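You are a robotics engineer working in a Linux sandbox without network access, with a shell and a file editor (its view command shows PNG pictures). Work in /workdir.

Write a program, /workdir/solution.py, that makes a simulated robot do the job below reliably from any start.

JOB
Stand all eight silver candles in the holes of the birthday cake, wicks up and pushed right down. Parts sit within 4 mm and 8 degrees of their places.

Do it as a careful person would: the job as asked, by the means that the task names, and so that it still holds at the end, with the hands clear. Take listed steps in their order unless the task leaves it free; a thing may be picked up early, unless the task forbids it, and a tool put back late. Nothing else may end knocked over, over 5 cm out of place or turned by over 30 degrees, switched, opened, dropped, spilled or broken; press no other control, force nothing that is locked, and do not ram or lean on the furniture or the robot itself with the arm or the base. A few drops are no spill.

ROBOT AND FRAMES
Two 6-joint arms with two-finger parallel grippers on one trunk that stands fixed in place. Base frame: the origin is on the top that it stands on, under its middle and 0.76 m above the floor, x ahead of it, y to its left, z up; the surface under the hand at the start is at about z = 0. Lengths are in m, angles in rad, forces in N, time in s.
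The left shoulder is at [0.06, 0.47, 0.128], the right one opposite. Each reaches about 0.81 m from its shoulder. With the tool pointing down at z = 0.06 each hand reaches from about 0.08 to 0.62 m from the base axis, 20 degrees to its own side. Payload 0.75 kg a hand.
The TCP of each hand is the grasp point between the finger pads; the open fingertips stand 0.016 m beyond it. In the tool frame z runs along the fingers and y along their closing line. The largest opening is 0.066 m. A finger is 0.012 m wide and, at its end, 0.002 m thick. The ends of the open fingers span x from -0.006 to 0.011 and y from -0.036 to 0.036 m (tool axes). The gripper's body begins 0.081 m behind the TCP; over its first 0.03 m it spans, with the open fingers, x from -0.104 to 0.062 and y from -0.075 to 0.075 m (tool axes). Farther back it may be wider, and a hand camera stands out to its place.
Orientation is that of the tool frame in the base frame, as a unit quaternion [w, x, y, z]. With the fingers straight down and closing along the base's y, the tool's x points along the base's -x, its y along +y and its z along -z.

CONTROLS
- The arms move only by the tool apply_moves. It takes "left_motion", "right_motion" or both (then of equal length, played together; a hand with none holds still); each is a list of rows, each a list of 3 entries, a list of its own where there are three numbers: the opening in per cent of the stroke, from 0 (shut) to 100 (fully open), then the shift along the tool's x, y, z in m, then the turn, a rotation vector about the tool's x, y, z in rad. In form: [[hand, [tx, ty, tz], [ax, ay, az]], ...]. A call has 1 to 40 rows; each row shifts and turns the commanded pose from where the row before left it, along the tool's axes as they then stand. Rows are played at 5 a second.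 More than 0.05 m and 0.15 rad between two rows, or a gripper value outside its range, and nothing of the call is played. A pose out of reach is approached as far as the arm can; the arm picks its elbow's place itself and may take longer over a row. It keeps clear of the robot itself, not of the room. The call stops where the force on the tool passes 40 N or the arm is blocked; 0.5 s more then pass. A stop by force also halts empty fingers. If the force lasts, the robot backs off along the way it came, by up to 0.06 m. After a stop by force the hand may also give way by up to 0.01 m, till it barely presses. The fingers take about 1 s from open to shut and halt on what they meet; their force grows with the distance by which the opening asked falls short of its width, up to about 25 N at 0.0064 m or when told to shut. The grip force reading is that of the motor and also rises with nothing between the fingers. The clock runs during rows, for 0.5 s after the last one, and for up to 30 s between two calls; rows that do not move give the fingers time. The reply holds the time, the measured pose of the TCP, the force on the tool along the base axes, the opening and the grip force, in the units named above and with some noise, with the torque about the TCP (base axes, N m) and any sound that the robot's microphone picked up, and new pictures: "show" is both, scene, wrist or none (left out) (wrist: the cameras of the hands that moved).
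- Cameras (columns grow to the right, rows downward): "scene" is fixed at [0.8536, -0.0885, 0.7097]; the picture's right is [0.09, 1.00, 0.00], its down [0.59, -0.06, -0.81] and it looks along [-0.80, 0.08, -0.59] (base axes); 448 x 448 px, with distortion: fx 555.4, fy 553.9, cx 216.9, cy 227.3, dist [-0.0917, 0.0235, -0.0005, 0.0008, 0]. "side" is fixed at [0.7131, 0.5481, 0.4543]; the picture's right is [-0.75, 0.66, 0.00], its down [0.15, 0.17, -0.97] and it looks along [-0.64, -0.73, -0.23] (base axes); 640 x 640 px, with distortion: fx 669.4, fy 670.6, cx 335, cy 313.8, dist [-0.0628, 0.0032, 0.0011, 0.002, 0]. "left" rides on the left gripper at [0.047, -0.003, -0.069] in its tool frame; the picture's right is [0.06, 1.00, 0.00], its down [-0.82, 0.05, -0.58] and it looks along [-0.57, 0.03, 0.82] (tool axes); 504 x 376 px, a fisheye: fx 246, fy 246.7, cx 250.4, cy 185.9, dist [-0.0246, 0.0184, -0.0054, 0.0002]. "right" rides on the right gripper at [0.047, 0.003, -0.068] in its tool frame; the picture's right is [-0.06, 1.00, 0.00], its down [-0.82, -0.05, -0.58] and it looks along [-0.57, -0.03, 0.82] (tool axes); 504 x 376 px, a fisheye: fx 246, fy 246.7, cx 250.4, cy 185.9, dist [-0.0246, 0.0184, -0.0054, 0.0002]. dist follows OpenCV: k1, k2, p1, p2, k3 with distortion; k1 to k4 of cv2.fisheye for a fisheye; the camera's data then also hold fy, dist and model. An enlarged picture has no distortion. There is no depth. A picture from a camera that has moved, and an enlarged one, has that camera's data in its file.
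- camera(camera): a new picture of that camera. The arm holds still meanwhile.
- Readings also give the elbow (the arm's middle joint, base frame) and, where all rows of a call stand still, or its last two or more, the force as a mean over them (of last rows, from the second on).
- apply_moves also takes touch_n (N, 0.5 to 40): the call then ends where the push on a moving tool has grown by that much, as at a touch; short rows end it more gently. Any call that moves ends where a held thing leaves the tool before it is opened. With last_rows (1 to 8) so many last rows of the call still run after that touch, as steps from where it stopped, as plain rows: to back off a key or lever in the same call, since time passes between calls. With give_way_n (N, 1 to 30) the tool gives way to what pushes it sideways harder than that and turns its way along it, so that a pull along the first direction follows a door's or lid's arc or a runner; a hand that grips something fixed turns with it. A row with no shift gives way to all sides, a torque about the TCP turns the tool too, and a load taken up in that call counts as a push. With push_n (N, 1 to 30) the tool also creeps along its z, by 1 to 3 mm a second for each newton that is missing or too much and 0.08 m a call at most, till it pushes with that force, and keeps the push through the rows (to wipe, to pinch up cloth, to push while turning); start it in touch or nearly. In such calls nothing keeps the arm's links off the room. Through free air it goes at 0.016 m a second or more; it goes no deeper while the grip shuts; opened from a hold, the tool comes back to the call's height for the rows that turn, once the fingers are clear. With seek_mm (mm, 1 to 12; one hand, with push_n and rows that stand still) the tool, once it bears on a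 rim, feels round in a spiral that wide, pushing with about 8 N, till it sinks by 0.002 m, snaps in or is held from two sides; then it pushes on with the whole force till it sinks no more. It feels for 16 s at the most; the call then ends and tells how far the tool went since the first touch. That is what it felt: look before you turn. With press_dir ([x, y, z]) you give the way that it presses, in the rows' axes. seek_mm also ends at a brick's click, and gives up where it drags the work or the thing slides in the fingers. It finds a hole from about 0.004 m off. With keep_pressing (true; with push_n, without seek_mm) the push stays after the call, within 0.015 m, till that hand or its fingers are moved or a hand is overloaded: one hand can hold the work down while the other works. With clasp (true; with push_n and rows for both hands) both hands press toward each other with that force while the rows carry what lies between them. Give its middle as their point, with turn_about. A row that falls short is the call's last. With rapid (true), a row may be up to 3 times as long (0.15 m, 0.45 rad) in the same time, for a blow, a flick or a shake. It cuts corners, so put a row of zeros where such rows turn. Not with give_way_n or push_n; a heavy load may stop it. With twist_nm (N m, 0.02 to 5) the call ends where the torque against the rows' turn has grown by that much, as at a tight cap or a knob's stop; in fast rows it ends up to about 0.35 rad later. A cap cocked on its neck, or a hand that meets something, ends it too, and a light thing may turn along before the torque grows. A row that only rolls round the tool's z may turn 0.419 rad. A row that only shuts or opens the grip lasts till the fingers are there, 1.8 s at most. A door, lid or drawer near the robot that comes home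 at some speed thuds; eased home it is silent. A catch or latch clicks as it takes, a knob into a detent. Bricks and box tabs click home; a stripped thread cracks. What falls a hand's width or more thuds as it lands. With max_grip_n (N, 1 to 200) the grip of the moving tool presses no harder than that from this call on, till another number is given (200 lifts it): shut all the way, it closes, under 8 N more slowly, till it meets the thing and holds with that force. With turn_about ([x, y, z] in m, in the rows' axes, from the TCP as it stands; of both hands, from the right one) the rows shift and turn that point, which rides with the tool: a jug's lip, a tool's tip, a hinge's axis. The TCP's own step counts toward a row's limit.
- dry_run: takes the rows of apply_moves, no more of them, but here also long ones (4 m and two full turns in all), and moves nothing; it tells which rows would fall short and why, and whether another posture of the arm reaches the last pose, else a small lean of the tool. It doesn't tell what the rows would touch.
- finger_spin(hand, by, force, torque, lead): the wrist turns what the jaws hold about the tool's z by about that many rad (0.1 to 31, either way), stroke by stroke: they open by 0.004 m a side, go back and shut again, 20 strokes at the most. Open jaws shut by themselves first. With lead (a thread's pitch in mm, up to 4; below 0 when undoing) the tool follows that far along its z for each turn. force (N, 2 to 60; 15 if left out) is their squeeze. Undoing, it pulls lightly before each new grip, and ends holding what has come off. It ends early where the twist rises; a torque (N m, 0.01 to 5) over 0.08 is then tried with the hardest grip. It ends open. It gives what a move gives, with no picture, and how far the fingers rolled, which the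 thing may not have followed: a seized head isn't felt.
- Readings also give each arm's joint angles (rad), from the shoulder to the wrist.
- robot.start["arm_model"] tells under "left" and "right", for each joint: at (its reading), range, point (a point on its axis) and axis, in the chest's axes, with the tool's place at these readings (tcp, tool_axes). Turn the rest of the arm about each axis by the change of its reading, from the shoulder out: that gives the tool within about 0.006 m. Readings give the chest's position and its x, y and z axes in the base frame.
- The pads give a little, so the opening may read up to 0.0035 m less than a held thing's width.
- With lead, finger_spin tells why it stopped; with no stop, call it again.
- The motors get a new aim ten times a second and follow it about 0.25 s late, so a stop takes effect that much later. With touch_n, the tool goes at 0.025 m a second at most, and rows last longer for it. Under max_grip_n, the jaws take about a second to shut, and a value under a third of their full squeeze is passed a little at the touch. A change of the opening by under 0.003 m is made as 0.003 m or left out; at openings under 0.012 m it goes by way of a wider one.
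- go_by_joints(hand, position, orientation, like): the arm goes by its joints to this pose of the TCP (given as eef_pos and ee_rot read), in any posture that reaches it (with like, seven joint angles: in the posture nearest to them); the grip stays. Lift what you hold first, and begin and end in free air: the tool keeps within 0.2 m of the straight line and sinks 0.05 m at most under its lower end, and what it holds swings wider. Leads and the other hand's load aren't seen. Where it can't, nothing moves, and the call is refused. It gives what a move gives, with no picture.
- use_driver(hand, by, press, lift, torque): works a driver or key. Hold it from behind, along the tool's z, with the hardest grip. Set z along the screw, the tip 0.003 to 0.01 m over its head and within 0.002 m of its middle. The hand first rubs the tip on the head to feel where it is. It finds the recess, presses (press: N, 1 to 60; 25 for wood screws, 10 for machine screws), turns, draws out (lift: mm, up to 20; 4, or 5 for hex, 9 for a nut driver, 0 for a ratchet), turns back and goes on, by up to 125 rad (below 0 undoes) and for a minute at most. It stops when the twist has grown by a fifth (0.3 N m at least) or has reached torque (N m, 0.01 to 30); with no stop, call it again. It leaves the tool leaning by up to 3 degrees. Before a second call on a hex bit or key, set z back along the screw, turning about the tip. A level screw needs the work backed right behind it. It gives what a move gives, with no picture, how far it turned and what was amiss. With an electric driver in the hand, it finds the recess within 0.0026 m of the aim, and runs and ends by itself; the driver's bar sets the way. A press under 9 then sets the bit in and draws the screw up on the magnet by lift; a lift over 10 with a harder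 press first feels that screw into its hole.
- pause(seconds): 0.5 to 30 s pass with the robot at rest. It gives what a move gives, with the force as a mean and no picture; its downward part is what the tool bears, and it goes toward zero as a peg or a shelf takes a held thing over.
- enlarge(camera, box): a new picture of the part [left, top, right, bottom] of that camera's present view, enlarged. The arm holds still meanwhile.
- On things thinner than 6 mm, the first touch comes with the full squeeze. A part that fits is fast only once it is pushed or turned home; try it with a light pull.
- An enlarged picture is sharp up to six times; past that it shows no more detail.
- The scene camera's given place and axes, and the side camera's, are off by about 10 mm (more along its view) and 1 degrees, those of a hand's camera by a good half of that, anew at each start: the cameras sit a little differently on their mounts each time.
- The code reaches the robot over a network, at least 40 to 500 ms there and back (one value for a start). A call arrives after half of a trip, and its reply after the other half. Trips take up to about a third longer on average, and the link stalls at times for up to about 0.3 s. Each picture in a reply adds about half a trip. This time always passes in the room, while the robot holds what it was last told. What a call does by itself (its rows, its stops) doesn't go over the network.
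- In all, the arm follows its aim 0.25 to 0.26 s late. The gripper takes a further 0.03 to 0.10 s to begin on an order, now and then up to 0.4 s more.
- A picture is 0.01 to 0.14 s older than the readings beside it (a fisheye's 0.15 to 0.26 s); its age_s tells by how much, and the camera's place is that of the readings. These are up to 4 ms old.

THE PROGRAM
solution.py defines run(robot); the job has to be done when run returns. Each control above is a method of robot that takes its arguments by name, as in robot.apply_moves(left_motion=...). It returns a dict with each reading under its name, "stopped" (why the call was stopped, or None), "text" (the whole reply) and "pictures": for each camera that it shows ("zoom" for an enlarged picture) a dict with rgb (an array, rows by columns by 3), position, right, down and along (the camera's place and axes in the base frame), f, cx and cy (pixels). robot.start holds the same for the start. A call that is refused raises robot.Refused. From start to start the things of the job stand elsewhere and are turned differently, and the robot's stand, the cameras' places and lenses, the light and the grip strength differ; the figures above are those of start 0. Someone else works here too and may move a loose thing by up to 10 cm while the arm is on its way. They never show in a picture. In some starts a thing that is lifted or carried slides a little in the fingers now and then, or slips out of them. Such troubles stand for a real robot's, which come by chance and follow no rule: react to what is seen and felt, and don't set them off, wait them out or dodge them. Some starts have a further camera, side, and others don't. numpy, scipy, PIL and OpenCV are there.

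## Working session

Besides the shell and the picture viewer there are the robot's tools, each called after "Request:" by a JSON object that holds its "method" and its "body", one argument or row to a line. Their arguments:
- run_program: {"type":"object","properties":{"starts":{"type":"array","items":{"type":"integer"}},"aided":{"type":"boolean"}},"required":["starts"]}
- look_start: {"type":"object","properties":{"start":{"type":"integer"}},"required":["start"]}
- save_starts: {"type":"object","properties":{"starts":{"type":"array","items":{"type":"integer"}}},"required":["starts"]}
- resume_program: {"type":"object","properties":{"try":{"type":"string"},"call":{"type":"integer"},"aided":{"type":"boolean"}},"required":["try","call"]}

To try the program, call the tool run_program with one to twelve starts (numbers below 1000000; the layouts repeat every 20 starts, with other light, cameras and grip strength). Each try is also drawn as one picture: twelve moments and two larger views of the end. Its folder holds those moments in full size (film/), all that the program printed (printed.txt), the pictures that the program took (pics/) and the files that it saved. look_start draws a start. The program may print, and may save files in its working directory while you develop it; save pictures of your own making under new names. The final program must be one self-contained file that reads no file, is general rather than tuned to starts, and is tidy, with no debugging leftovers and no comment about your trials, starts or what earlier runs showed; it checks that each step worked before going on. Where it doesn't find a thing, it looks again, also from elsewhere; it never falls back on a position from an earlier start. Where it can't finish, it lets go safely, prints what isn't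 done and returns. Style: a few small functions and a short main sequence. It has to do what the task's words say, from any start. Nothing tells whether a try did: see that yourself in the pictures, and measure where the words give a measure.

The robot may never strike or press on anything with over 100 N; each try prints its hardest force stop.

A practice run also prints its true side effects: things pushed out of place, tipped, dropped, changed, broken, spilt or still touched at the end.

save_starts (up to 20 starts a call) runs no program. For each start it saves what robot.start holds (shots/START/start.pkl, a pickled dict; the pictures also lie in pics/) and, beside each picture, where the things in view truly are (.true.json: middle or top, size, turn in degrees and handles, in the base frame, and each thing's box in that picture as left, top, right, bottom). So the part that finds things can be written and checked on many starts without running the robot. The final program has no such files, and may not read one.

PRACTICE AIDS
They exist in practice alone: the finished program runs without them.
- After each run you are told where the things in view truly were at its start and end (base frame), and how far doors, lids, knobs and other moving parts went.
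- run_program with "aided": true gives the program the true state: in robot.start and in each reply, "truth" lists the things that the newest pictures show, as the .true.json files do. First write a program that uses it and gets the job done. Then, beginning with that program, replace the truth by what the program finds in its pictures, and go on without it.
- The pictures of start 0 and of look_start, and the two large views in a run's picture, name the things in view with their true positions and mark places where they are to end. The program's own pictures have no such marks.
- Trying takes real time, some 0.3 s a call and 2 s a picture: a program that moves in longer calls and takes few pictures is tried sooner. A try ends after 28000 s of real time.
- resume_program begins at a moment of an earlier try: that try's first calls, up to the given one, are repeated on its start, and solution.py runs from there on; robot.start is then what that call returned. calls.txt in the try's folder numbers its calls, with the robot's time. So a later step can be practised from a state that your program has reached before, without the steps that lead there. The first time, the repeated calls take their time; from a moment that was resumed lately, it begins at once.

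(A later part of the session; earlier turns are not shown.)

```bash
cd /workdir && cat s1.py s2.py
```

```text
import cv2
import numpy as np
from numpy.linalg import inv, norm
from scipy import ndimage
from scipy.optimize import least_squares
from scipy.spatial import cKDTree
from scipy.spatial.transform import Rotation

X, Y, Z = np.eye(3)

# The cake's shape, in mm from the point on the table under its middle: sugar pearls (x, y, radius), holes, wire picks.
SUGAR = np.array([
    (-52.3, -91.4, 1.9), (-30.6, -100.2, 1.7), (-25.4, -87.3, 2.4), (-28.7, -99.6, 2.0), (-19.9, -89.7, 3.4),
    (-19.5, -98.4, 2.8), (-6.6, -100.1, 2.9), (-6.7, -103.2, 1.9), (-5.1, -94.4, 2.3), (6.9, -99.7, 1.8),
    (17.1, -93.8, 3.2), (21.0, -91.7, 2.2), (30.3, -96.9, 2.5), (28.9, -92.3, 3.4), (42.9, -89.5, 3.4),
    (41.0, -80.8, 2.6), (53.5, -88.4, 3.0), (62.4, -77.4, 3.3), (57.9, -67.8, 3.1), (63.9, -61.9, 1.9),
    (67.6, -64.1, 2.0), (80.4, -51.5, 1.8), (94.4, -28.2, 2.9), (98.0, -18.7, 3.4), (94.8, 28.1, 1.9),
    (82.4, 29.5, 3.3), (86.9, 46.6, 1.7), (82.2, 49.2, 2.9), (79.3, 63.7, 3.2), (68.2, 60.2, 3.2),
    (70.0, 62.8, 2.5), (52.8, 73.4, 1.9), (48.9, 75.5, 1.8), (39.6, 84.6, 2.5), (34.2, 82.8, 2.2),
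    (37.0, 93.6, 1.6), (23.8, 96.3, 1.7), (21.7, 99.6, 2.3), (12.3, 98.9, 2.0), (8.2, 87.9, 3.2), (7.5, 90.0, 3.2),
    (-4.5, 89.4, 3.0), (-6.8, 100.6, 1.6), (-13.4, 98.1, 2.2), (-12.9, 90.3, 2.9), (-17.7, 96.9, 2.5),
    (-21.4, 87.2, 3.2), (-37.7, 87.1, 2.8)]) / 1000
PEARLS, PEARL_RADII = SUGAR * [1, 1, 0] + 0.19285 * Z, SUGAR[:, 2]
HOLES = np.array([(48.9, -68.3, 191), (0, 80.2, 191), (0.9, -80.4, 191), (-41.8, 67.9, 191), (-41.6, -0.3, 191),
                  (-41.5, -68.2, 191), (-73.8, 34.6, 191), (-73.5, -35.4, 191)]) / 1000
WIRES = [[(24.4, v - 3, z) for v, z in ((-12, 191), (-18, 235), (-33, 271), (-47, 293), (-62, 309), (-88, 320), (-102, 317), (-113, 302), (-117, 286), (-117, 250))],
         [(24.4, v - 3, z) for v, z in ((26, 191), (32, 235), (47, 265), (70, 292), (94, 307), (120, 307), (131, 302), (139, 282), (139, 241))],
         [(u, 1, z) for u, z in ((57, 191), (60, 240), (68, 290), (83, 330), (98, 340), (113, 335), (121, 310), (121, 275))]]
LENGTH, RADIUS, RACK_FLOOR, RACK_TOP, DEPTH, GRIP = 0.1198, 0.00275, 0.008, 0.032, 0.026, 0.063
RING, PITCH = 0.22, 0.042


def unit(v):
    return v / np.maximum(norm(v, axis=-1, keepdims=True), 1e-12)


def rot(v):
    return cv2.Rodrigues(np.asarray(v, float))[0]


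def rotvec(R):
    return Rotation.from_matrix(R).as_rotvec()


def pose(position, R=np.eye(3)):
    T = np.eye(4)
    T[:3, :3], T[:3, 3] = R, position
    return T


def apply(T, points):
    return np.asarray(points) @ T[:3, :3].T + T[:3, 3]


def level(angle):
    return np.stack([np.cos(angle), np.sin(angle), 0 * angle], -1)


def bearing(v):
    return np.arctan2(v[..., 1], v[..., 0])


def attitude(heading, tilt):
    """Tool axes for fingers that lean out of the vertical by tilt and point along heading."""
    return rot(heading * Z) @ rot((np.pi - tilt) * Y)


def shifted(T, by):
    return pose(T[:3, 3] + by, T[:3, :3])


def line(*corners, gap=0.01):
    """Poses along straight lines from each of some poses to the next."""
    path = []
    for A, B in zip(corners, corners[1:]):
        shift, turn = (B - A)[:3, 3], rotvec(B[:3, :3] @ A[:3, :3].T)
        n = int(max(norm(shift), 0.15 * norm(turn)) / gap) + 1
        path += [pose(A[:3, 3] + k * shift, rot(k * turn) @ A[:3, :3]) for k in np.arange(1, n + 1) / n]
    return path


def dots(corners, gap=0.005):
    return np.vstack([np.linspace(a, b, int(norm(b - a) / gap) + 2) for a, b in zip(corners, corners[1:])])


class View:
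    """A hand camera's picture together with the camera's pose T."""

    def __init__(self, picture):
        self.rgb = picture["rgb"]
        self.light = np.sqrt(self.rgb.astype(np.float32) / 255)
        self.f = np.array([picture["f"], picture.get("fy", picture["f"])])
        self.c = np.array([picture["cx"], picture["cy"]])
        self.lens = [*picture["dist"][::-1], 1] if picture.get("model") == "fisheye" else None
        axes = np.array([picture["right"], picture["down"], picture["along"]]).T
        self.T = pose(picture["position"], rot(rotvec(axes)))

    def project(self, points):
        d = apply(inv(self.T), points)
        if self.lens is None:
            return d[..., :2] / np.maximum(d[..., 2:], 1e-4) * self.f + self.c
        angle = np.arctan2(norm(d[..., :2], axis=-1), d[..., 2])[..., None]
        return unit(d[..., :2]) * angle * np.polyval(self.lens, angle ** 2) * self.f + self.c

    def rays(self, pixels):
        m = (pixels - self.c) / self.f
        if self.lens is None:
            return unit(np.c_[m, np.ones(len(m))])
        angle = size = norm(m, axis=1, keepdims=True)
        for _ in range(5):
            angle = size / np.polyval(self.lens, angle ** 2)
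        return np.c_[unit(m) * np.sin(angle), np.cos(angle)]

    def sample(self, points):
        uv = self.project(points).astype(np.float32)
        return cv2.remap(self.light, uv, None, cv2.INTER_LINEAR, borderValue=[np.nan] * 3)


def white_spots(view):
    """Directions and angular radii of the small round white things in a picture."""
    grey = view.light.min(2)
    scales = np.geomspace(1, 12, 10)
    S = np.array([-s * s * cv2.Laplacian(cv2.GaussianBlur(grey, (0, 0), s), cv2.CV_32F) for s in scales])
    k, y, x = np.nonzero(((S == ndimage.maximum_filter(S, 3)) & (S > 0.08))[:-1, 3:-3, 3:-3])
    n = np.array([[S[k, y + 3 + i, x + 3 + j] for j in (-1, 0, 1)] for i in (-1, 0, 1)])
    gx, gy = (n[1, 2] - n[1, 0]) / 2, (n[2, 1] - n[0, 1]) / 2
    xx, yy = n[1, 2] + n[1, 0] - 2 * n[1, 1], n[2, 1] + n[0, 1] - 2 * n[1, 1]
    xy = (n[2, 2] + n[0, 0] - n[2, 0] - n[0, 2]) / 4
    det = xx * yy - xy * xy
    ok = det > 0.19 * (xx + yy) ** 2
    pixels = np.c_[x, y][ok] + 3 - np.c_[yy * gx - xy * gy, xx * gy - xy * gx][ok] / det[ok, None]
    rays = view.rays(pixels)
    return rays, norm(view.rays(pixels + [1, 0]) - rays, axis=1) * scales[k[ok]] * 1.414


def match_pearls(rays, sizes, guess, trust):
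    """Fit a camera's pose in the cake's frame to the middles of the sugar pearls; gives a score and the pose."""
    tree, T = cKDTree(rays), guess
    prior = np.diag([(0.0003 * 0.25 / trust) ** 2] * 3 + [(0.0003 / trust) ** 2] * 3) / 0.2 ** 2
    for slack in (5, 5, 4, 3, 2.5, 2, 1.5, 1.2, 1, 1):
        d = apply(inv(T), PEARLS)
        far, e = norm(d, axis=1), unit(d)
        gap, j = tree.query(e)
        gap, own = gap * far * 1000, cKDTree(e)
        ok = (gap < slack) & (own.query(rays[j])[1] == np.arange(len(e)))
        ok &= np.abs(np.log(sizes[j] * far / PEARL_RADII)) < 0.6
        if slack < 2:
            ok &= own.query(e, 2)[0][:, 1] * far > 1.6 * PEARL_RADII
        if ok.sum() < 5:
            return 0, guess
        e, w = e[ok], np.repeat(1 / (1 + (2.5 * gap[ok] / slack) ** 2), 3)
        turn, shift = -np.cross(np.eye(3), e[:, None]), (np.eye(3) - e[..., None] * e[:, None]) / far[ok, None, None]
        J = np.concatenate([turn, shift], 2).reshape(-1, 6)
        back = inv(T) @ guess
        x = np.linalg.solve(J.T * w @ J + prior,
                            J.T * w @ (e - rays[j[ok]]).ravel() + prior @ np.r_[rotvec(back[:3, :3]), back[:3, 3]])
        T = T @ pose(x[3:], rot(x[:3]))
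    return np.exp(-(gap[ok] / 0.4) ** 2 / 2).sum(), T


def fit_pearls(view, trust):
    """Refine a view's pose in the cake's frame on the rims of the pearls; gives how many whole rims agree."""
    guess, swell, angles = view.T, 0.0, np.radians(np.linspace(-30, 210, 16))[:, None]
    prior = np.diag([(0.00015 / trust) ** 2] * 3 + [(0.0006 / trust) ** 2] * 3 + [4])
    for slack in np.geomspace(0.0024, 0.0006, 14):
        sight, radii = PEARLS - view.T[:3, 3], PEARL_RADII + swell
        across = unit(np.cross(sight, Z))
        outward = np.cos(angles) * across[:, None] + np.sin(angles) * np.cross(across, unit(sight))[:, None]
        beside = unit(sight[:, None] + (radii[:, None, None] + 0.0006) * outward)
        i, k = np.nonzero((norm(beside[:, :, None] - unit(sight), axis=-1) * norm(sight, axis=1) > radii + 0.0002).all(2))
        outward, steps = outward[i, k], np.linspace(-1, 1, 21) * (slack + 0.0004)
        white = np.nan_to_num(view.sample(PEARLS[i, None] + (radii[i, None] + steps)[..., None] * outward[:, None]).min(2), nan=-1)
        drop, inside = np.maximum(-np.diff(white), 0) ** 3 + 1e-12, white[:, :8].max(1)
        gap = drop @ (steps[1:] + steps[:-1]) / 2 / drop.sum(1)
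        w = np.clip((inside - white[:, -8:].min(1) - 0.12) / 0.15, 0, 1) * (white.min(1) >= 0) * (inside > 0.55)
        w = w / (1 + (3 * gap / slack) ** 2)
        J = np.c_[np.cross(outward, sight[i]), -outward, np.ones(len(i))]
        back = np.r_[rotvec(guess[:3, :3] @ view.T[:3, :3].T), (guess - view.T)[:3, 3], -swell]
        x = np.linalg.solve(J.T * w @ J + prior, J.T * w @ gap + prior @ back)
        view.T, swell = pose(view.T[:3, 3] + x[3:6], rot(x[:3]) @ view.T[:3, :3]), swell + x[6]
    return w[np.abs(gap) < 0.0003].sum() / len(angles)


def refit(view, starts, trust):
    """Fit a view's pose to the pearls' middles and then to their rims, from each of some starts; gives the best score."""
    spots, fits = white_spots(view), []
    for start in starts:
        view.T = match_pearls(*spots, start, trust)[1]
        fits.append((fit_pearls(view, trust), view.T))
    score, view.T = max(fits, key=lambda fit: fit[0])
    return score


def find_cake(view):
    """Search a picture for the pattern of pearls; gives a match score and the camera's pose in the cake's frame."""
    rays, sizes = white_spots(view)
    d, height = rays @ view.T[:3, :3].T, view.T[2, 3] - PEARLS[:, 2].mean()
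    far = height / np.maximum(-d[:, 2], 1e-3)
    spots = (d @ [1, 1j, 0] * far)[(far * sizes > 0.001) & (far * sizes < 0.005) & (far < 0.5)]
    if len(spots) < 8:
        return 0, view.T
    def cell(z):
        return tuple(np.clip(part * 1000 + 500.5, 0, 999).astype(int) for part in (z.real, z.imag))
    empty = np.ones((1000, 1000), np.uint8)
    empty[cell(spots)] = 0
    near = np.exp(-(cv2.distanceTransform(empty, cv2.DIST_L2, 3) / 3) ** 2) + 0.1
    near = np.maximum(np.log(near / cv2.blur(near, (25, 25))), -0.3)
    pearls, (i, j), guesses = PEARLS @ [1, 1j, 0], np.nonzero(~np.eye(len(spots), dtype=bool)), []
    pairs = np.random.default_rng(0).choice(pearls, (150, 2))
    for a, b in pairs[np.abs(pairs[:, 0] - pairs[:, 1]) > 0.07][:60]:
        scale = (spots[i] - spots[j]) / (a - b)
        ok = np.abs(np.log(np.abs(scale) + 1e-9)) < 0.2
        scale, centre = scale[ok], spots[i[ok]] - scale[ok] * a
        votes = near[cell(scale[:, None] * pearls + centre[:, None])].sum(1)
        guesses += [(votes[k], scale[k], -centre[k] / scale[k]) for k in np.argsort(-votes)[:2]]
    fits = [match_pearls(rays, sizes, pose([at.real, at.imag, view.T[2, 3] - height + height / abs(scale)],
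                                         rot(-np.angle(scale) * Z) @ view.T[:3, :3]), 0.03)
            for _, scale, at in sorted(guesses, key=lambda g: -g[0])[:25]]
    return max(fits, key=lambda fit: fit[0], default=(0, view.T))


def greyness(view, spots):
    """How clearly an upright candle shows at each spot of the table, as a grey line against the wood."""
    centres = spots[:, None] + np.arange(0.036, 0.12, 0.007)[:, None] * Z
    sight = centres - view.T[:3, 3]
    side = unit(np.cross(Z, sight)) * (RADIUS + 1.5 * norm(sight, axis=-1, keepdims=True) / view.f[0])
    left, middle, right = (c[..., 2] / (c.sum(-1) + 0.1) for c in (view.sample(centres + k * side) for k in (-1, 0, 1)))
    return np.clip(np.nan_to_num(middle - np.maximum(left, right)) / 0.03, -0.3, 1).mean(1)


def find_row(views, count):
    """The best fitting row of upright candles, from right to left, and the score of each."""
    cell, corner = 0.0015, np.array([0.02, -0.36, 0])
    grid = corner + cell * np.stack([*np.mgrid[:270, :480], np.zeros((270, 480))], -1)
    votes = ndimage.gaussian_filter(sum(np.array([greyness(view, line) for line in grid]) for view in views), 0.6)
    fits = []
    for angle in np.radians(np.arange(40, 140, 0.4)):
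        steps = np.rint(np.outer(np.arange(count) * PITCH / cell, level(angle)[:2])).astype(int)
        total = sum(np.roll(votes, -step, (0, 1)) for step in steps)
        first = np.unravel_index(total.argmax(), total.shape)
        fits.append((total.max(), angle, first, votes[tuple(((first + steps) % votes.shape).T)]))
    _, angle, first, scores = max(fits, key=lambda fit: fit[0])
    return grid[first] + np.outer(np.arange(count) * PITCH, level(angle)), scores


def outline(view, centres, axis, radius=RADIUS):
    """How clearly both edges of a rod show at each of a grid of centres, whose first index runs along the rod."""
    sight = centres - view.T[:3, 3]
    side, pixel = unit(np.cross(axis, sight)), np.maximum(0.7 * norm(sight, axis=-1, keepdims=True) / view.f[0], 0.0002)
    edges = []
    for r in (-radius, radius):
        step = view.sample(centres + (r + pixel) * side) - view.sample(centres + (r - pixel) * side)
        edges.append(norm(ndimage.uniform_filter1d(np.nan_to_num(step), 5, axis=0), axis=-1))
    left, right = (edge / (edge + 0.08) for edge in edges)
    return np.sqrt(left * right)


def trace(view, foot, axis, span, slack):
    """Find a candle near a guessed line: the side direction, the sideways gaps at both ends of span, and a score."""
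    side = unit(np.cross(axis, foot - view.T[:3, 3]))
    along, beside = np.arange(*span, 0.001), np.linspace(-slack, slack, 61)
    shown = outline(view, foot + along[:, None, None] * axis + beside[:, None] * side, axis)
    ends = np.mgrid[:61, :61]
    scores = shown[np.arange(len(along))[:, None, None], np.linspace(*ends, len(along)).round().astype(int)].mean(0)
    best = np.unravel_index(scores.argmax(), scores.shape)
    return side, beside[list(best)], scores.max()


def measure(views, slacks, candle, span):
    """Refine a candle's pose on some views, searching so far to its sides in each; gives it and the weakest score."""
    foot, axis = candle[:3, 3], candle[:3, 2]
    for share in (1, 0.3, 0.1):
        sides, gaps, scores = zip(*(trace(view, foot, axis, span, share * slack) for view, slack in zip(views, slacks)))
        low, high = foot + np.outer(span, axis) + np.linalg.lstsq(np.array(sides), np.array(gaps), rcond=0.1)[0].T
        axis = unit(high - low)
        foot = low - span[0] * axis
    return pose(foot, rot(np.cross(candle[:3, 2], axis)) @ candle[:3, :3]), min(scores)


def find_foot(views, candle, reach):
    """How far a candle's lower end lies above its expected place on the candle's line."""
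    foot, axis = candle[:3, 3], candle[:3, 2]
    along, arc, score = np.arange(-reach - 0.008, reach + 0.008, 0.0002)[:, None, None], np.linspace(-0.9, 0.9, 7)[:, None], 0
    for view in views:
        side = unit(np.cross(axis, foot - view.T[:3, 3]))
        rim = foot + along * axis + 0.0023 * (np.sin(arc) * side + np.cos(arc) * np.cross(axis, side))
        step = np.nan_to_num(view.sample(rim + 0.0005 * axis) - view.sample(rim - 0.0005 * axis)).mean(1)
        end = np.maximum(step @ [-0.5, 0.3, 1], 0) + 0.3 * norm(step, axis=1)
        flanks = np.correlate(outline(view, foot + along * axis, axis)[:, 0], np.sign(np.arange(-40, 41)) / 40)
        score = score + (end / (end + 0.08))[40:-40] + 2 * flanks
    return along[40 + score.argmax(), 0, 0]


def find_top(view, candle, reach=0.022, sideways=0.0015):
    """How far a candle's wax tip lies beyond its expected place on the candle's line, and how well its shape matches."""
    foot, axis = candle[:3, 3], candle[:3, 2]
    along, beside = np.arange(-reach - 0.012, reach + 0.012, 0.00025), np.linspace(-0.005, 0.005, 41)
    width = np.interp(np.linspace(-12, 12, 97), [-7, 0, 0.3, 9, 9.3], [2.75, 1, 0.5, 0.5, -1]) / 1000
    side, shape, match = unit(np.cross(axis, foot - view.T[:3, 3])), np.float32(np.abs(beside[5:-5]) < width[:, None]), 0
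    for shift in np.arange(-sideways, sideways + 0.001, 0.0015):
        strip = view.sample(foot + (LENGTH + along[:, None, None]) * axis + (shift + beside[:, None]) * side)
        contrast = np.nan_to_num(np.minimum(*(norm(strip - strip[:, None, k], axis=-1) for k in (1, -2))))
        match = np.maximum(match, cv2.matchTemplate(contrast / (contrast + 0.05), shape, cv2.TM_CCOEFF_NORMED).max(1))
    return along[48 + match.argmax()], match.max()


BOWS = sorted(np.c_[np.mgrid[-2:3, -2:3, -2:3].reshape(3, -1).T * 0.14, np.zeros((125, 3))], key=norm)
POLE = np.vstack([dots([0.025 * d, 0.025 * d + 0.6 * Z], 0.02) for d in level(np.arange(0, 6.3, 0.8))])


class Trouble(Exception):
    """A step did not work."""


class Arm:
    """One arm with its hand camera. Poses given to it and by it are corrected for the errors of its readings.

    cake is the cake's pose, things are points to keep clear of, hold is the tool's pose in a candle's frame (origin at
    its foot, z toward the wick), and taken is the pose that the held candle was taken from, if there is one.
    """

    def __init__(self, robot, side):
        self.robot, self.side, start = robot, side, robot.start
        model, chest = start["arm_model"][side], pose(start["chest position"], np.transpose(start["chest axes"]))
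        points = apply(chest, [*model["point"], model["tcp"]])
        self.shoulder, self.links = points[1], norm(points[[3, 5, 7]] - points[[1, 3, 5]], axis=1)
        self.note(start)
        self.aim, self.opening, self.sag, self.push = self.reading, 100.0, np.zeros(6), np.zeros(6)
        self.lens = View(start["pictures"][side])
        self.mount = inv(self.reading) @ self.lens.T
        self.base, self.offsets, self.seat = np.eye(4), np.zeros(6), self.mount
        self.cake, self.hold, self.taken, self.things = None, None, None, POLE
        # Rows count from the commanded pose, which no reading tells: command the pose that is read.
        self.note(robot.go_by_joints(hand=side, position=start[side + "_eef_pos"], orientation=start[side + "_ee_rot"],
                                     like=start[side + "_joint angles"]))

    def note(self, reply):
        w, *xyz = reply[self.side + "_ee_rot"]
        self.reading = pose(reply[self.side + "_eef_pos"], Rotation.from_quat([*xyz, w]).as_matrix())

    def joints(self, T):
        upper, fore, hand = self.links
        wrist = T[:3, 3] - hand * T[:3, 2] - self.shoulder
        bend = np.arccos(np.clip((wrist @ wrist - upper ** 2 - fore ** 2) / (2 * upper * fore), -1, 1))
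        lean = np.arccos(unit(wrist)[2]) - np.arctan2(fore * np.sin(bend), upper + fore * np.cos(bend))
        M = (rot(bearing(wrist) * Z) @ rot((lean + bend) * Y)).T @ T[:3, :3]
        return np.array([bearing(wrist), lean, bend, bearing(M[:, 2]), np.arccos(M[2, 2]), np.arctan2(M[2, 1], -M[2, 0])])

    def place(self, q):
        upper = rot(q[0] * Z) @ rot(q[1] * Y)
        fore = upper @ rot(q[2] * Y)
        hand = fore @ rot(q[3] * Z) @ rot(q[4] * Y) @ rot(q[5] * Z)
        return pose(self.shoulder + self.links @ [upper[:, 2], fore[:, 2], hand[:, 2]], hand)

    def angles(self, T):
        """The joints' readings at which the tool truly stands at T."""
        return self.joints(inv(self.base) @ T) - self.offsets

    def tool(self, dq=0):
        """Where the tool truly stands, or would stand with the joints turned on by dq."""
        return self.base @ self.place(self.joints(self.reading) + self.offsets + dq)

    def candle(self, dq=0):
        return self.tool(dq) @ inv(self.hold)

    def reaches(self, T, slack=0):
        """Whether the joints can take a pose with ease, and with the forearm clear of the robot's pole."""
        q, span = np.degrees(self.angles(T)), (apply(T, -self.links[2] * Z) - self.shoulder)[:2]
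        nearest = self.shoulder[:2] + span * np.clip(-self.shoulder[:2] @ span / (span @ span), 0, 1)
        return (np.abs(q[2:] - [80, 0, 70, 0]) < np.add([59, 150, 48, 160], slack)).all() and norm(nearest) > 0.085 - slack / 1000

    def room(self, T):
        """How far the hand, and the candle that it may hold, would be from things."""
        free = clearance(self.things, T, self.opening * 0.00066)
        if self.taken is None:
            return free
        local = apply(self.hold @ inv(T), self.things)
        return min(free, norm(local - np.clip(local, 0, 0.127 * Z), axis=1).min() - RADIUS)

    def look(self, around=None):
        """A new picture; enlarged round the given points, if any."""
        if around is None:
            view = View(self.robot.camera(camera=self.side)["pictures"][self.side])
        else:
            self.lens.T = self.tool() @ self.seat
            size = np.array(self.lens.rgb.shape[1::-1])
            uv = np.clip(self.lens.project(around), 0, size)
            half = np.clip(np.ptp(uv, axis=0).max() / 2 + 8, 40, 180)
            middle = np.clip((uv.min(0) + uv.max(0)) / 2, half, size - half)
            box = np.r_[middle - half, middle + half].astype(int).tolist()
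            view = View(self.robot.enlarge(camera=self.side, box=box)["pictures"]["zoom"])
        view.T = self.tool() @ self.seat
        return view

    def calibrate(self, sights):
        """Fit the joints' offsets, the camera's seat and the lean of the arm's base to sightings of the cake."""
        def parts(x):
            return x[:6], self.mount @ pose(x[9:12], rot(x[6:9])), pose(x[12:15], rot(x[15:]))

        def misfit(x):
            offsets, seat, cake = parts(x)
            gaps = [inv(self.place(self.joints(reading) + offsets) @ seat) @ cake @ seen for reading, seen in sights]
            spread = [0.001, 0.01, 0.01, 0.03, 0.03, 0.05] + [0.008] * 3 + [0.006] * 3 + [9, 9, 0.002, 0.008, 0.008, 99]
            return np.concatenate([x / spread] + [np.r_[gap[:3, 3] / 0.0003, rotvec(gap[:3, :3]) / 0.0015] for gap in gaps])
        cake = sights[-1][0] @ self.mount @ inv(sights[-1][1])
        fit = least_squares(misfit, np.r_[np.zeros(12), cake[:3, 3], rotvec(cake[:3, :3])])
        self.offsets, self.seat, cake = parts(fit.x)
        self.cake = pose(cake[:3, 3] * [1, 1, 0], rot(bearing(cake[:3, 0]) * Z))
        self.base = self.cake @ inv(cake)
        return fit.fun[18:].std()

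    def play(self, path):
        rows = []
        for T in path:
            step, self.aim = inv(self.aim) @ T, T
            rows.append([self.opening, step[:3, 3].tolist(), rotvec(step[:3, :3]).tolist()])
        for i in range(0, len(rows), 40):
            reply = self.robot.apply_moves(**{self.side + "_motion": rows[i:i + 40]})
            self.note(reply)
            lag = inv(self.reading) @ path[:i + 40][-1]
            if reply["stopped"] or norm(lag[:3, 3]) > 0.035 or norm(rotvec(lag[:3, :3])) > 0.08:
                self.aim, self.push = self.reading, np.zeros(6)
                raise Trouble(f"the {self.side} arm was held up ({reply['stopped']})")

    def friction(self, q):
        """How far each joint's aim must lead it before it moves."""
        reach = self.links[0] * np.sin(q[1]) + self.links[1] * np.sin(q[1] + q[2])
        return np.radians([0.12, 0.1 + 1.3 * reach, 0.45, 0.2, 0.24, 0.12])

    def glide(self, path, step=0.002):
        """Follow poses that lie close together, leading each joint by its sag and by the friction that it meets."""
        q, aims = self.joints(self.reading), [self.joints(self.aim)]
        for T in path:
            first, q = q, self.angles(T)
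            friction, idle = self.friction(q), aims[-1] - self.push - q
            self.push = np.clip((q - first) / 0.002, -1, 1) * friction
            lead = np.where(np.abs(q - first) > 1e-5, self.sag + self.push, idle)
            if np.abs(first + lead - aims[-1]).sum() > 0.004:
                aims += list(np.linspace(aims[-1], first + lead, int(np.abs(first + lead - aims[-1]).sum() / 0.06) + 2)[1:])
            n = int(max(norm((self.place(q) - self.place(first))[:3, 3]) / step, np.abs(q - first).sum() / 0.14)) + 1
            aims += list(np.linspace(first, q, n + 1)[1:] + lead)
        self.play([self.place(aim) for aim in aims[1:] + aims[-1:]])
        now = self.joints(self.reading)
        self.sag += 0.4 * (np.minimum(np.abs(now - first), np.abs(q - first)) > 0.003) * np.clip(q - now, -0.01, 0.01)
        self.sag = np.clip(self.sag, aims[-1] - now - 1.3 * friction, aims[-1] - now + 1.3 * friction)

    def go(self, T):
        """Move to a far pose joint by joint, on the flattest bow that keeps clear of things."""
        first, last = self.joints(self.reading), self.angles(T)
        ks = np.linspace(0, 1, int(np.abs(last - first).sum() / 0.1) + 3)[:, None]
        ends, tried = (self.tool(), T), []
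        enough = min(0.03, *(self.room(end) for end in ends)) - 0.003
        for bow in BOWS:
            path = [self.tool(dq) for dq in ks * (last - first) + np.sin(np.pi * ks) * bow][1:]
            low = min(P[2, 3] for P in path) - min(end[2, 3] for end in ends) + 0.05
            tried.append((min(low, *(self.room(P) if self.reaches(P, 6) else -1 for P in path)) - 0.005 * norm(bow), path))
            if tried[-1][0] > enough:
                break
        room, path = max(tried, key=lambda option: option[0])
        note("go", side=self.side, room=room * 1000, enough=enough * 1000, bows=len(tried))
        self.glide(path, 0.03)

    def slide(self, *corners):
        """Move slowly along straight lines through some poses."""
        self.glide(line(self.tool(), *corners), 0.011)

    def settle(self, T, within=0.0015):
        """Move to a nearby pose and correct the landing."""
        self.slide(T)
        for _ in range(4):
            if norm((T - self.tool())[:3, 3]) > within:
                self.glide([T])

    def steer(self, candle):
        """Bring the held candle near a pose close by; joints that would stick and slip for little gain stay still."""
        def gap(T, dq=0):
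            return (np.c_[T[:3, 3], 0.015 * T[:3, 2]] - self.candle(dq)[:3, [3, 2]] * [1, 0.015]).ravel()
        J = np.array([gap(candle) - gap(candle, dq) for dq in 1e-4 * np.eye(6)]).T / 1e-4
        scatter, options = 0.5 * self.friction(self.joints(self.reading)) * norm(J, axis=0), []
        for used in np.ndindex(*[2] * 6):
            K = J * used
            dq = np.linalg.solve(K.T @ K + 0.01 ** 2 * np.eye(6), K.T @ gap(candle))
            options.append((norm(np.r_[gap(candle, dq), scatter * used, 0.01 * dq]), dq))
        self.glide([self.tool(min(options, key=lambda option: option[0])[1])], 0.005)

    def pause(self):
        self.note(self.robot.pause(seconds=0.5))

    def grip(self, width):
        self.opening = min(100.0, 100 * width / 0.066)
        self.play([self.aim])
```

```bash
cd /workdir && cat s3.py s4.py base.py flow.py solution.py
```

```text
def hand_boxes(opening):
    """The hand as boxes in the tool frame: x, y and z ranges."""
    half = opening * 500
    boxes = [((-25, 25), (-75, 75), (-103, -77)), ((-30, 30), (-35, 35), (-240, -95)), ((-104, -20), (-21, 21), (-140, -98)),
             ((20, 64), (-9, 9), (-90, -68)), ((-28, 28), (-half - 28, half + 28), (-78, -44))]
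    for z in range(-44, 16, 5):
        x, y = np.interp(z, [-50, -38, 16], [28, 20, 6]), half + np.interp(z, [-60, -35, 16], [28, 25, 2])
        boxes.append(((-x, x), (-y, y), (z, z + 5)))
    return np.array(boxes) / 1000


def clearance(points, T, opening):
    boxes, local = hand_boxes(opening), apply(inv(T), points)[:, None]
    local = local[norm(local[:, 0] + 0.11 * Z, axis=1) < 0.18]
    return norm(np.maximum(np.maximum(boxes[..., 0] - local, local - boxes[..., 1]), 0), axis=2).min(initial=0.05)


def cake_points(filled):
    """Points on the cake, its stand, its picks and its candles, in the cake's frame."""
    ring = level(np.linspace(0, 2 * np.pi, 100))
    rims = [r * ring + z * Z for r, z in ((0.171, 0.105), (0.15, 0.1), (0.114, 0.15), (0.114, 0.19), (0.09, 0.192), (0.065, 0.192))]
    wires = [dots(np.array(wire) / 1000) for wire in WIRES]
    balls = [wire[-2] + 0.006 * ring[::12] for wire in wires]
    return np.vstack(rims + wires + balls + [dots([hole, hole + 0.1 * Z]) for hole in filled])


def mark_things(arms, filled, row):
    for arm in arms:
        arm.things = np.vstack([POLE, apply(arm.cake, cake_points(filled))] + [dots([spot, spot + 0.135 * Z]) for spot in row])


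def rate(arm, poses, opening, slack=0):
    """Free room round the hand at the tightest of some poses; negative if one is out of reach."""
    return min(0.016, *(clearance(arm.things, T, opening) for T in poses)) if all(arm.reaches(T, slack) for T in poses) else -1


# Stages of putting a candle in: how far it leans toward the hand (degrees), and its foot from the hole's mouth (mm)
# toward the hand and upward. The low edge of the leaning foot dips in, is drawn against the rim, and the candle rises.
HOVER = (17.5, -2, 18)
NEAR = [(16.5, -2, 15), (15, -2, 10), (13.5, -2, 5.5)]
DIP = [(13.2, -2, 4.5), (12.7, -2, 2), (12, -2, -1.4)]
DRAWN = (11, 1.6, -2.8)
SINK = [(9.5, 0.6, -4.5), (6.5, 0.2, -8), (2.5, 0, -13), (0, 0, -18), (0, 0, -22)]
BACKED = (3, 25, -10)


class Way:
    """How a hand comes to one hole: along heading, which it has turned to by ease on its way in."""

    def __init__(self, arm, hole, heading, ease):
        self.arm, self.hole, self.heading, self.ease = arm, hole, heading, ease

    def candle(self, lean, back, up):
        foot = self.hole + (up * Z - back * level(self.heading)) / 1000
        return self.arm.cake @ pose(foot, rot(self.heading * Z) @ rot(-np.radians(lean) * Y))

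    def tool(self, *stage):
        return self.candle(*stage) @ self.arm.hold

    def height(self):
        """How far the held candle's foot is above the hole's mouth, in mm."""
        return 1000 * (apply(inv(self.arm.cake), self.arm.candle()[:3, 3]) - self.hole)[2]

    def outside(self):
        """The pose on the ring round the cake from which the hand comes in."""
        hover, d = inv(self.arm.cake) @ self.tool(*HOVER), level(self.heading - self.ease)
        at = hover[:3, 3] * [1, 1, 0]
        far = at @ d + np.sqrt((at @ d) ** 2 + RING ** 2 - at @ at)
        return self.arm.cake @ pose(hover[:3, 3] - far * d, rot(-self.ease * Z) @ hover[:3, :3])

    def room(self, slack=0):
        """The least free room round the hand and the candle on the way in and out."""
        arm, seated = self.arm, self.tool(*SINK[-1])
        carrying = line(self.tool(*HOVER), self.outside(), gap=0.02) + [self.tool(*stage) for stage in [HOVER] + DIP[::2] + SINK[::2]]
        leaving = [seated] + line(seated, self.tool(*BACKED), self.outside(), gap=0.02)
        room = min(rate(arm, carrying, 0.004, slack), rate(arm, leaving, 0.01, slack))
        swept = np.vstack([apply(T @ inv(arm.hold), dots([0 * Z, 0.127 * Z])) for T in carrying])
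        return min(room, cKDTree(arm.things[arm.things[:, 2] > 0.197]).query(swept)[0].min() - 2 * RADIUS)


def plan_place(arm, hole, slack=0):
    """The roomiest way to a hole, if possible with no other candle right behind it, and its room."""
    def merit(way):
        apart = np.abs(bearing(HOLES - hole) - way.heading).min(initial=0.17)
        return way.room(slack) + 0.0005 * (2 * apart - abs(way.heading - 0.3) - way.ease)
    way = max((Way(arm, hole, heading, ease) for heading in np.radians(np.arange(-20, 121, 3)) for ease in (0, 0.4)), key=merit)
    note("way", room=way.room(slack) * 1000, angles=np.degrees([way.heading, way.ease]))
    return way, way.room(slack)


def plan_pick(arm, spot, way):
    """Poses from which the hand looks at a candle in the rack, twice, then stands before it and takes it."""
    def option(heading):
        grasp = pose(spot + RACK_FLOOR * Z, rot(heading * Z)) @ arm.hold
        before = shifted(grasp, -0.04 * level(heading))
        above = pose(before[:3, 3] + 0.1 * Z, attitude(heading, 0.8))
        aside = max((shifted(above, k * above[:3, 1]) for k in (-0.05, 0.05)), key=lambda T: rate(arm, [T], 0.025))
        room = min(rate(arm, [aside, above, before, grasp], 0.025), rate(arm, [shifted(grasp, up * Z) for up in (0.06, 0.14)], 0.004))
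        q = arm.angles(grasp)
        return room - 0.0005 * np.abs(q - arm.angles(way.outside())).sum() + 0.003 * min(q[4], 0.7), room, [aside, above, before, grasp]
    _, room, poses = max(map(option, np.radians(np.arange(-20, 141, 5))), key=lambda option: option[0])
    note("plan", room=room * 1000, heading=np.degrees(bearing(poses[-1][:3, 2])))
    if room <= 0:
        raise Trouble("a candle is out of reach")
    return poses


def plan_watch(arm, way, filled):
    """Poses, best first, from which the other hand's camera sees a candle over a hole from the side and apart from the rest."""
    options = []
    for angle in np.radians(np.arange(180, 59, -3)):
        eye = 0.285 * level(angle) + 0.32 * Z
        sight = bearing(way.hole - eye)
        apart = np.abs(bearing(np.reshape(filled, (-1, 3)) - eye) - sight).min(initial=0.06)
        for turn in (0, 0.25, 0.5):
            T = pose(np.zeros(3), attitude(sight - turn, 1.0))
            T = arm.cake @ shifted(T, eye - apply(T, arm.seat[:3, 3]))
            if arm.reaches(T):
                options.append((turn - abs(np.sin(sight - way.heading)) - 15 * apart, T))
                break
    if not options:
        raise Trouble("the left camera cannot get to see a hole")
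    return [T for _, T in sorted(options, key=lambda option: option[0])]


REST = {"right": pose([0.27, -0.22, 0.34], attitude(0.4, 0.6)), "left": pose([0.33, 0.4, 0.36], attitude(-0.5, 0.5))}
LOOKOUTS = {"right": [pose([0.33, y, 0.38], attitude(0.45, 0.4)) for y in (-0.2, -0.11, -0.3)],
            "left": [pose([0.33, y, 0.36], attitude(-0.45, 0.55)) for y in (0.06, 0.15)]}
TOURS = {"right": [(10, 25, 0.15, 0.36), (-5, 45, 0.16, 0.31), (15, 50, 0.16, 0.28), (40, 35, 0.15, 0.34), (75, 30, 0.16, 0.34), (75, 50, 0.18, 0.30)],
         "left": [(-35, 50, 0.2, 0.31), (-60, 35, 0.21, 0.33), (-70, 52, 0.2, 0.31), (-90, 50, 0.21, 0.31)]}
SURVEY = [pose(p, attitude(*np.radians(a))) for p, a in (((0.33, -0.33, 0.34), (95, 28)), ((0.33, -0.15, 0.37), (95, 25)),
                                                         ((0.16, -0.25, 0.32), (15, 15)), ((0.17, -0.28, 0.26), (70, 35)))]


def note(*args, **kw):
    pass


def sight(arm):
    """Search for the cake and take a close picture of it; gives the arm's reading and the camera's pose in the cake's frame."""
    arm.pause()
    wide = arm.look()
    score, seen = find_cake(wide)
    if score < 5:
        return []
    view = arm.look(apply(wide.T @ inv(seen), PEARLS))
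    view.T = seen
    for _ in range(3):
        score = refit(view, [view.T], 0.02)
    note("sight", view, side=arm.side, score=score)
    return [(arm.reading, view.T)] if score > 10 else []


def search(arm):
    """Go from lookout to lookout until the cake shows; gives that sighting."""
    for lookout in LOOKOUTS[arm.side] * 2:
        arm.go(lookout)
        sights = sight(arm)
        if sights:
            return sights
    raise Trouble(f"the {arm.side} camera does not find the cake")


def learn(arm):
    """Find the cake and look at it from several sides to learn the errors of the arm and its camera."""
    for _ in range(3):
        sights = search(arm)
        arm.calibrate(sights)
        mark_things([arm], HOLES, [])
        for heading, tilt, distance, height in TOURS[arm.side]:
            T = pose(arm.cake[:3, 3] - distance * level(np.radians(heading)) + height * Z, attitude(*np.radians([heading, tilt])))
            if arm.reaches(T):
                arm.go(T)
                sights += sight(arm)
        misfit = arm.calibrate(sights)
        note("learn", side=arm.side, n=len(sights), misfit=misfit, cake=arm.cake[:3, 3], state={k: getattr(arm, k) for k in ("cake", "base", "offsets", "seat")})
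        if len(sights) > 2 and misfit < 1:
            return arm.go(REST[arm.side])
    raise Trouble(f"the {arm.side} camera's views of the cake do not agree")


def survey(hand, count):
    """The places of the candles that stand in the rack, from right to left."""
    views = []
    hand.grip(0.066)
    for T in SURVEY:
        if hand.room(T) > 0.02:
            hand.go(T)
            hand.pause()
            views.append(hand.look())
    hand.go(REST["right"])
    row, scores = find_row(views, count)
    note("survey", *views, first=row[0], last=row[-1], scores=scores)
    return list(row[scores > 0.7])


def spot_candle(views, spot, reach):
    """The place near spot where the views show a candle standing in the rack."""
    grid = spot + np.stack([*np.mgrid[-reach:reach:41j, -reach:reach:41j], np.zeros((41, 41))], -1).reshape(-1, 3)
    scores = np.array([outline(view, grid + np.arange(0.04, 0.11, 0.002)[:, None, None] * Z, Z).mean(0) for view in views])
    best = scores.sum(0).argmax()
    note("above", *views, gap=grid[best] - spot, scores=scores[:, best], at=grid[best])
    if scores[:, best].min() < 0.3:
        raise Trouble("a candle is not where it stood")
    return grid[best]


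def fetch(hand, hole, row):
    """Take the first candle of the row in the rack, with the fingers leaning as they will have to over its hole."""
    if not row:
        raise Trouble("no candle is left in the rack")
    spot = row.pop(0)
    for tilt, enough in ((55, 0.008), (62, 0.003), (69, 0.001)):
        hand.hold = pose(GRIP * Z, attitude(0, np.radians(tilt)))
        way, room = plan_place(hand, hole)
        if room > enough:
            break
    else:
        raise Trouble("a hole is out of reach")
    aside, above, before, grasp = plan_pick(hand, spot, way)
    hand.grip(0.025)
    hand.go(shifted(aside, 0.04 * Z))
    views = []
    for T in (aside, above):
        hand.go(T)
        views.append(hand.look())
    found = spot_candle(views, spot, 0.012)
    hand.settle(shifted(before, found - spot), 0.002)
    found = spot_candle([views[0], hand.look()], found, 0.006)
    hand.settle(shifted(grasp, found - spot))
    note("grasp", gap=(hand.tool() - grasp)[:3, 3] - found + spot)
    hand.grip(0)
    hand.pause()
    hand.taken = pose(found + RACK_FLOOR * Z, rot(bearing(grasp[:3, 2]) * Z))
    hand.hold = inv(hand.taken) @ hand.tool()
    hand.slide(shifted(hand.tool(), 0.03 * Z))
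    hand.glide(line(hand.tool(), shifted(grasp, found - spot + 0.14 * Z)), 0.03)
    glance(hand, 0.005)


def put_back(hand):
    """Stand the held candle where it was taken from."""
    home, back = hand.taken @ hand.hold, -0.04 * hand.taken[:3, 0]
    hand.go(shifted(home, 0.14 * Z))
    hand.settle(shifted(home, 0.03 * Z), 0.0008)
    hand.slide(shifted(home, 0.006 * Z))
    hand.grip(0.025)
    hand.taken = None
    hand.slide(shifted(home, back), shifted(home, back + 0.14 * Z))


def glance(hand, slack=0.002):
    """Make sure on the hand's own camera that it holds a candle, and correct the hold as far as that view tells."""
    view = hand.look()
    candle, score = measure([view], [slack], hand.candle(), (0.015, 0.05))
    slide, match = find_top(view, candle)
    note("glance", view, score=score, slide=slide * 1000, match=match, candle=candle, gap=(candle - hand.candle())[:3, 3])
    if match < 0.7 and score < 0.45:
        hand.taken = None
        raise Trouble("the hand is empty")
    hand.hold = inv(candle @ pose(min(slide, 0) * (match > 0.7) * Z)) @ hand.tool()


def track_cake(arm, view, sags=(0,)):
    """Correct an arm's idea of the cake's pose on a picture of the pearls; gives how well they fit."""
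    camera = view.T
    score = refit(view, [shifted(inv(arm.cake) @ camera, sag * Z) for sag in sags], 0.002)
    note("track", view, side=arm.side, score=score, step=inv(arm.cake) @ camera @ inv(view.T))
    if score > 3:
        arm.cake = camera @ inv(view.T)
    view.T = camera
    return score


def watch_cake(hand, watcher):
    """See with the watching camera that the cake stands where it did, and follow it where it has given way a little."""
    watcher.pause()
    before = watcher.cake
    if track_cake(watcher, watcher.look(apply(before, PEARLS)), (0, -0.004, 0.004)) < 7:
        watcher.cake = before
        raise Trouble("the cake is not where it stood")
    hand.cake = watcher.cake @ inv(before) @ hand.cake


def inspect(hand, watcher, way, reach):
    """Measure the held candle with both cameras and correct the hold, lengthwise by up to reach.

    Gives how far the candle's line passes from the middle of the hole's mouth.
    """
    watch_cake(hand, watcher)
    hand.pause()
    ends = apply(inv(hand.cake) @ hand.candle(), [-0.015 * Z, 0.055 * Z])
    aside = watcher.look(apply(watcher.cake, ends))
    wide, close = hand.look(), hand.look(apply(hand.cake, ends))
    track_cake(hand, wide)
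    for view, arm in ((aside, watcher), (close, hand)):
        view.T = inv(arm.cake) @ view.T
    guess, height = inv(hand.cake) @ hand.candle(), way.height() / 1000
    candle, score = measure((aside, close), (0.012, 0.0015), guess, (max(0.005, 0.004 - height), hand.hold[2, 3] - 0.013))
    slide = find_foot((aside, close), candle, min(reach, 0.7 * height)) if min(reach, height) > 0.001 else 0
    candle = candle @ pose(slide * Z)
    note("measure", aside, close, match=1, slide=slide * 1e3, gap=(candle - guess)[:3, 3], axis=candle[:3, 2], score=score, foot=candle[:3, 3] - way.hole, hole=way.hole)
    if score < 0.35:
        raise Trouble("the held candle does not show")
    hand.hold = inv(hand.cake @ candle) @ hand.tool()
    note("dip", depth=-way.height(), miss=candle[:3, 3] - way.height() / 1000 * candle[:3, 2] - way.hole, hole=way.hole, first=reach > 0)
    return norm(np.cross(way.hole - candle[:3, 3], candle[:3, 2]))


def lower(hand, way, stages):
    """Steer the held candle's foot down through some stages."""
    for lean, back, up in stages:
        for k in range(3):
            hand.steer(way.candle(lean, back, min(up, max(way.height(), 3))))
            if way.height() < up + (1 if up < 0 else 3):
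                break
        note("stage", at=rot(-way.heading * Z) @ (hand.candle() - way.candle(lean, back, up))[:3, 3], k=k)


def dip(hand, watcher, way):
    """Try once to bring the held candle's foot into the hole; a foot that misses it makes the cake sink."""
    inspect(hand, watcher, way, 0.012)
    if way.room(8) < -0.003:
        raise Trouble("the candle has turned in the fingers")
    pressed = watcher.cake[2, 3] - 0.002
    lower(hand, way, NEAR)
    inspect(hand, watcher, way, 0.002)
    for _ in range(3):
        lower(hand, way, DIP)
        hand.steer(way.candle(*DRAWN))
        note("stage", at=rot(-way.heading * Z) @ (hand.candle() - way.candle(*DRAWN))[:3, 3], k=0, drawn=True)
        if way.height() < -1:
            break
    if inspect(hand, watcher, way, 0) > 0.0018:
        return False
    for stage in SINK[:2]:
        if watcher.cake[2, 3] > pressed:
            lower(hand, way, [stage])
            watch_cake(hand, watcher)
            note("sunk", by=(pressed + 0.002 - watcher.cake[2, 3]) * 1000, depth=-way.height())
    return watcher.cake[2, 3] > pressed


def enter(hand, watcher, way):
    """Bring the held candle deep into the hole."""
    for _ in range(4):
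        hand.settle(way.tool(*HOVER), 0.005)
        if dip(hand, watcher, way):
            return hand.glide([way.tool(*stage) for stage in SINK[2:]])
        note("missed")
        hand.slide(shifted(hand.tool(), (0.012 - way.height() / 1000) * Z))
    raise Trouble("a candle would not go into its hole")


def excess(hand, way):
    """Back off from a candle in its hole and see how much higher than a seated one it stands."""
    for rise in (0, 0.01):
        hand.slide(shifted(way.tool(*BACKED), rise * Z))
        track_cake(hand, hand.look())
        seated = hand.cake @ pose(way.hole - DEPTH * Z)
        view = hand.look(apply(seated, [0.09 * Z, 0.15 * Z]))
        high, match = find_top(view, seated, 0.022, 0.006)
        note("standing", view, side=hand.side, high=high * 1000, match=match)
        if match > 0.7:
            return high
    raise Trouble("a candle does not show in its hole")


def seat(hand, way):
    """Let go of the candle deep in its hole and see that it is right down; else take hold again and push."""
    for _ in range(3):
        hand.grip(0.01)
        hand.taken = None
        high = excess(hand, way)
        if high < 0.002:
            return
        hand.slide(way.tool(*SINK[-1]))
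        hand.grip(0)
        hand.slide(shifted(hand.tool(), -(high + 0.002) * Z))
    hand.grip(0.01)
    raise Trouble("a candle is not right down")


def plant(hand, watcher, hole, filled, attempt):
    """Stand the held candle in a hole while the other hand's camera watches, from elsewhere at each attempt."""
    way, room = plan_place(hand, hole)
    if room < 0.0015:
        way, room = plan_place(hand, hole, 4)
    if room < 0.001:
        raise Trouble("a hole is out of reach")
    hand.go(way.outside())
    lookouts = plan_watch(watcher, way, filled)
    watcher.go(lookouts[3 * attempt % len(lookouts)])
    watch_cake(hand, watcher)
    glance(hand)
    try:
        enter(hand, watcher, way)
        filled.append(hole)
        seat(hand, way)
    finally:
        hand.slide(way.tool(*(BACKED if hand.taken is None else HOVER)), way.outside())
        watcher.go(REST["left"])


def draw_back(hand, watcher):
    """Bring both hands clear of everything."""
    watcher.go(REST["left"])
    hand.slide(shifted(hand.tool(), max(0, 0.21 - hand.tool()[2, 3]) * Z))
    hand.go(REST["right"])


def start_afresh(hand, watcher):
    """After trouble: draw back, find the cake again and make sure of the held candle."""
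    draw_back(hand, watcher)
    for arm in (watcher, hand):
        seen = search(arm)[0][1]
        cake = arm.tool() @ arm.seat @ inv(seen)
        arm.cake = pose(apply(cake, 0.19 * Z) * [1, 1, 0], rot(bearing(cake[:3, 0]) * Z))
        mark_things([arm], HOLES, [])
        arm.go(REST[arm.side])
    if hand.taken is not None:
        glance(hand)


def fill_holes(hand, watcher, done):
    """Fill the holes from the far side on. After trouble look at everything anew, and at times take the next hole first."""
    todo, filled, row = list(HOLES), [], []
    for attempt in range(10):
        try:
            if attempt:
                start_afresh(hand, watcher)
            if todo and hand.taken is None:
                row = survey(hand, len(todo))
            while todo:
                note("hole", name="HGFEDCBA"[norm(HOLES - todo[0], axis=1).argmin()])
                mark_things([hand, watcher], filled, row[hand.taken is None:])
                if hand.taken is None:
                    fetch(hand, todo[0], row)
                plant(hand, watcher, todo[0], filled, attempt)
                done.append(todo.pop(0))
            return
        except Trouble as trouble:
            note("trouble", what=str(trouble))
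            print("Trouble:", trouble)
            if len(filled) + len(todo) > len(HOLES):
                todo.pop(0)
            elif attempt % 2:
                todo[:2] = todo[:2][::-1]


def run(robot):
    hand, watcher, done = Arm(robot, "right"), Arm(robot, "left"), []
    try:
        draw_back(hand, watcher)
        for arm in (watcher, hand):
            arm.grip(0)
            learn(arm)
        fill_holes(hand, watcher, done)
        if hand.taken is not None:
            put_back(hand)
        draw_back(hand, watcher)
    except (Trouble, robot.Refused) as trouble:
        print("Stopped:", trouble)
    if len(done) < len(HOLES):
        print(f"Not done: {len(HOLES) - len(done)} of the {len(HOLES)} candles are not known to stand right down in the cake.")
import pickle
exec(''.join(open('/workdir/s%d.py'%i).read() for i in (1,2,3,4)))
np.set_printoptions(precision=2,suppress=True,linewidth=200)
LOG=[]; QUIET=False
def note(tag,*views,**kw):
    LOG.append((tag,[{k:(v if k!='rgb' else cv2.imencode('.png',v)[1]) for k,v in w.__dict__.items() if k!='light'} for w in views],kw))
    MM=('gap','moved','foot','at','miss','first','last','cake')
    if not QUIET: print(tag,*['%s=%s'%(k,np.round(v*1e3,1) if k in MM else np.round(np.degrees(v),2) if k in('axis','turned','q','aim') else v if isinstance(v,str) else np.round(v,2)) for k,v in kw.items() if k!='hole'])
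def dump(): pickle.dump(LOG,open('log.pkl','wb'))
def save(*arms,**kw): pickle.dump(([{k:v for k,v in a.__dict__.items() if k not in('robot','lens')} for a in arms],kw),open('state.pkl','wb'))
def restore(robot,d,aims=None):
    arms,kw=pickle.load(open(f'/workdir/runs/{d}/state.pkl','rb')); out=[]
    for a in arms:
        A=Arm.__new__(Arm); A.__dict__.update(a); A.robot=robot; A.note(robot.start); A.aim=A.reading; out.append(A)
        A.lens=View(robot.camera(camera=A.side)['pictures'][A.side])
    return out,kw
class Spy:
    """dev only: logs every call's readings"""
    def __init__(s,robot):
        s.r=robot; s.start=robot.start; s.Refused=robot.Refused
        LOG.append(('start',[],{k:v for k,v in robot.start.items() if k not in('pictures','truth')}|{'cams':{k:{a:b for a,b in p.items() if a!='rgb'} for k,p in robot.start['pictures'].items()}}))
    def __getattr__(s,name):
        def call(**kw):
            rep=getattr(s.r,name)(**kw)
            LOG.append(('call',[],dict(name=name,args=kw,reply={k:v for k,v in rep.items() if k not in('pictures','truth','text')},cams={k:{a:b for a,b in p.items() if a!='rgb'} for k,p in rep.get('pictures',{}).items()})))
            return rep
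        return call
_glide=Arm.glide
def _g(self,path,step=0.002):
    first,aim0,sag=self.joints(self.reading),self.joints(self.aim),self.sag.copy()
    _glide(self,path,step)
    LOG.append(('glide',[],dict(side=self.side,n=len(path),first=first,aim0=aim0,sag=sag,q=self.angles(path[-1]),aim=self.joints(self.aim),now=self.joints(self.reading))))
Arm.glide=_g
from base import *
import base, traceback
def run(robot):
  base.QUIET=True; robot=Spy(robot)
  try: base.run(robot)
  except Exception: traceback.print_exc(limit=-3)
  finally: dump()
import sys
sys.path.insert(0,'/workdir')
from flow import *
```

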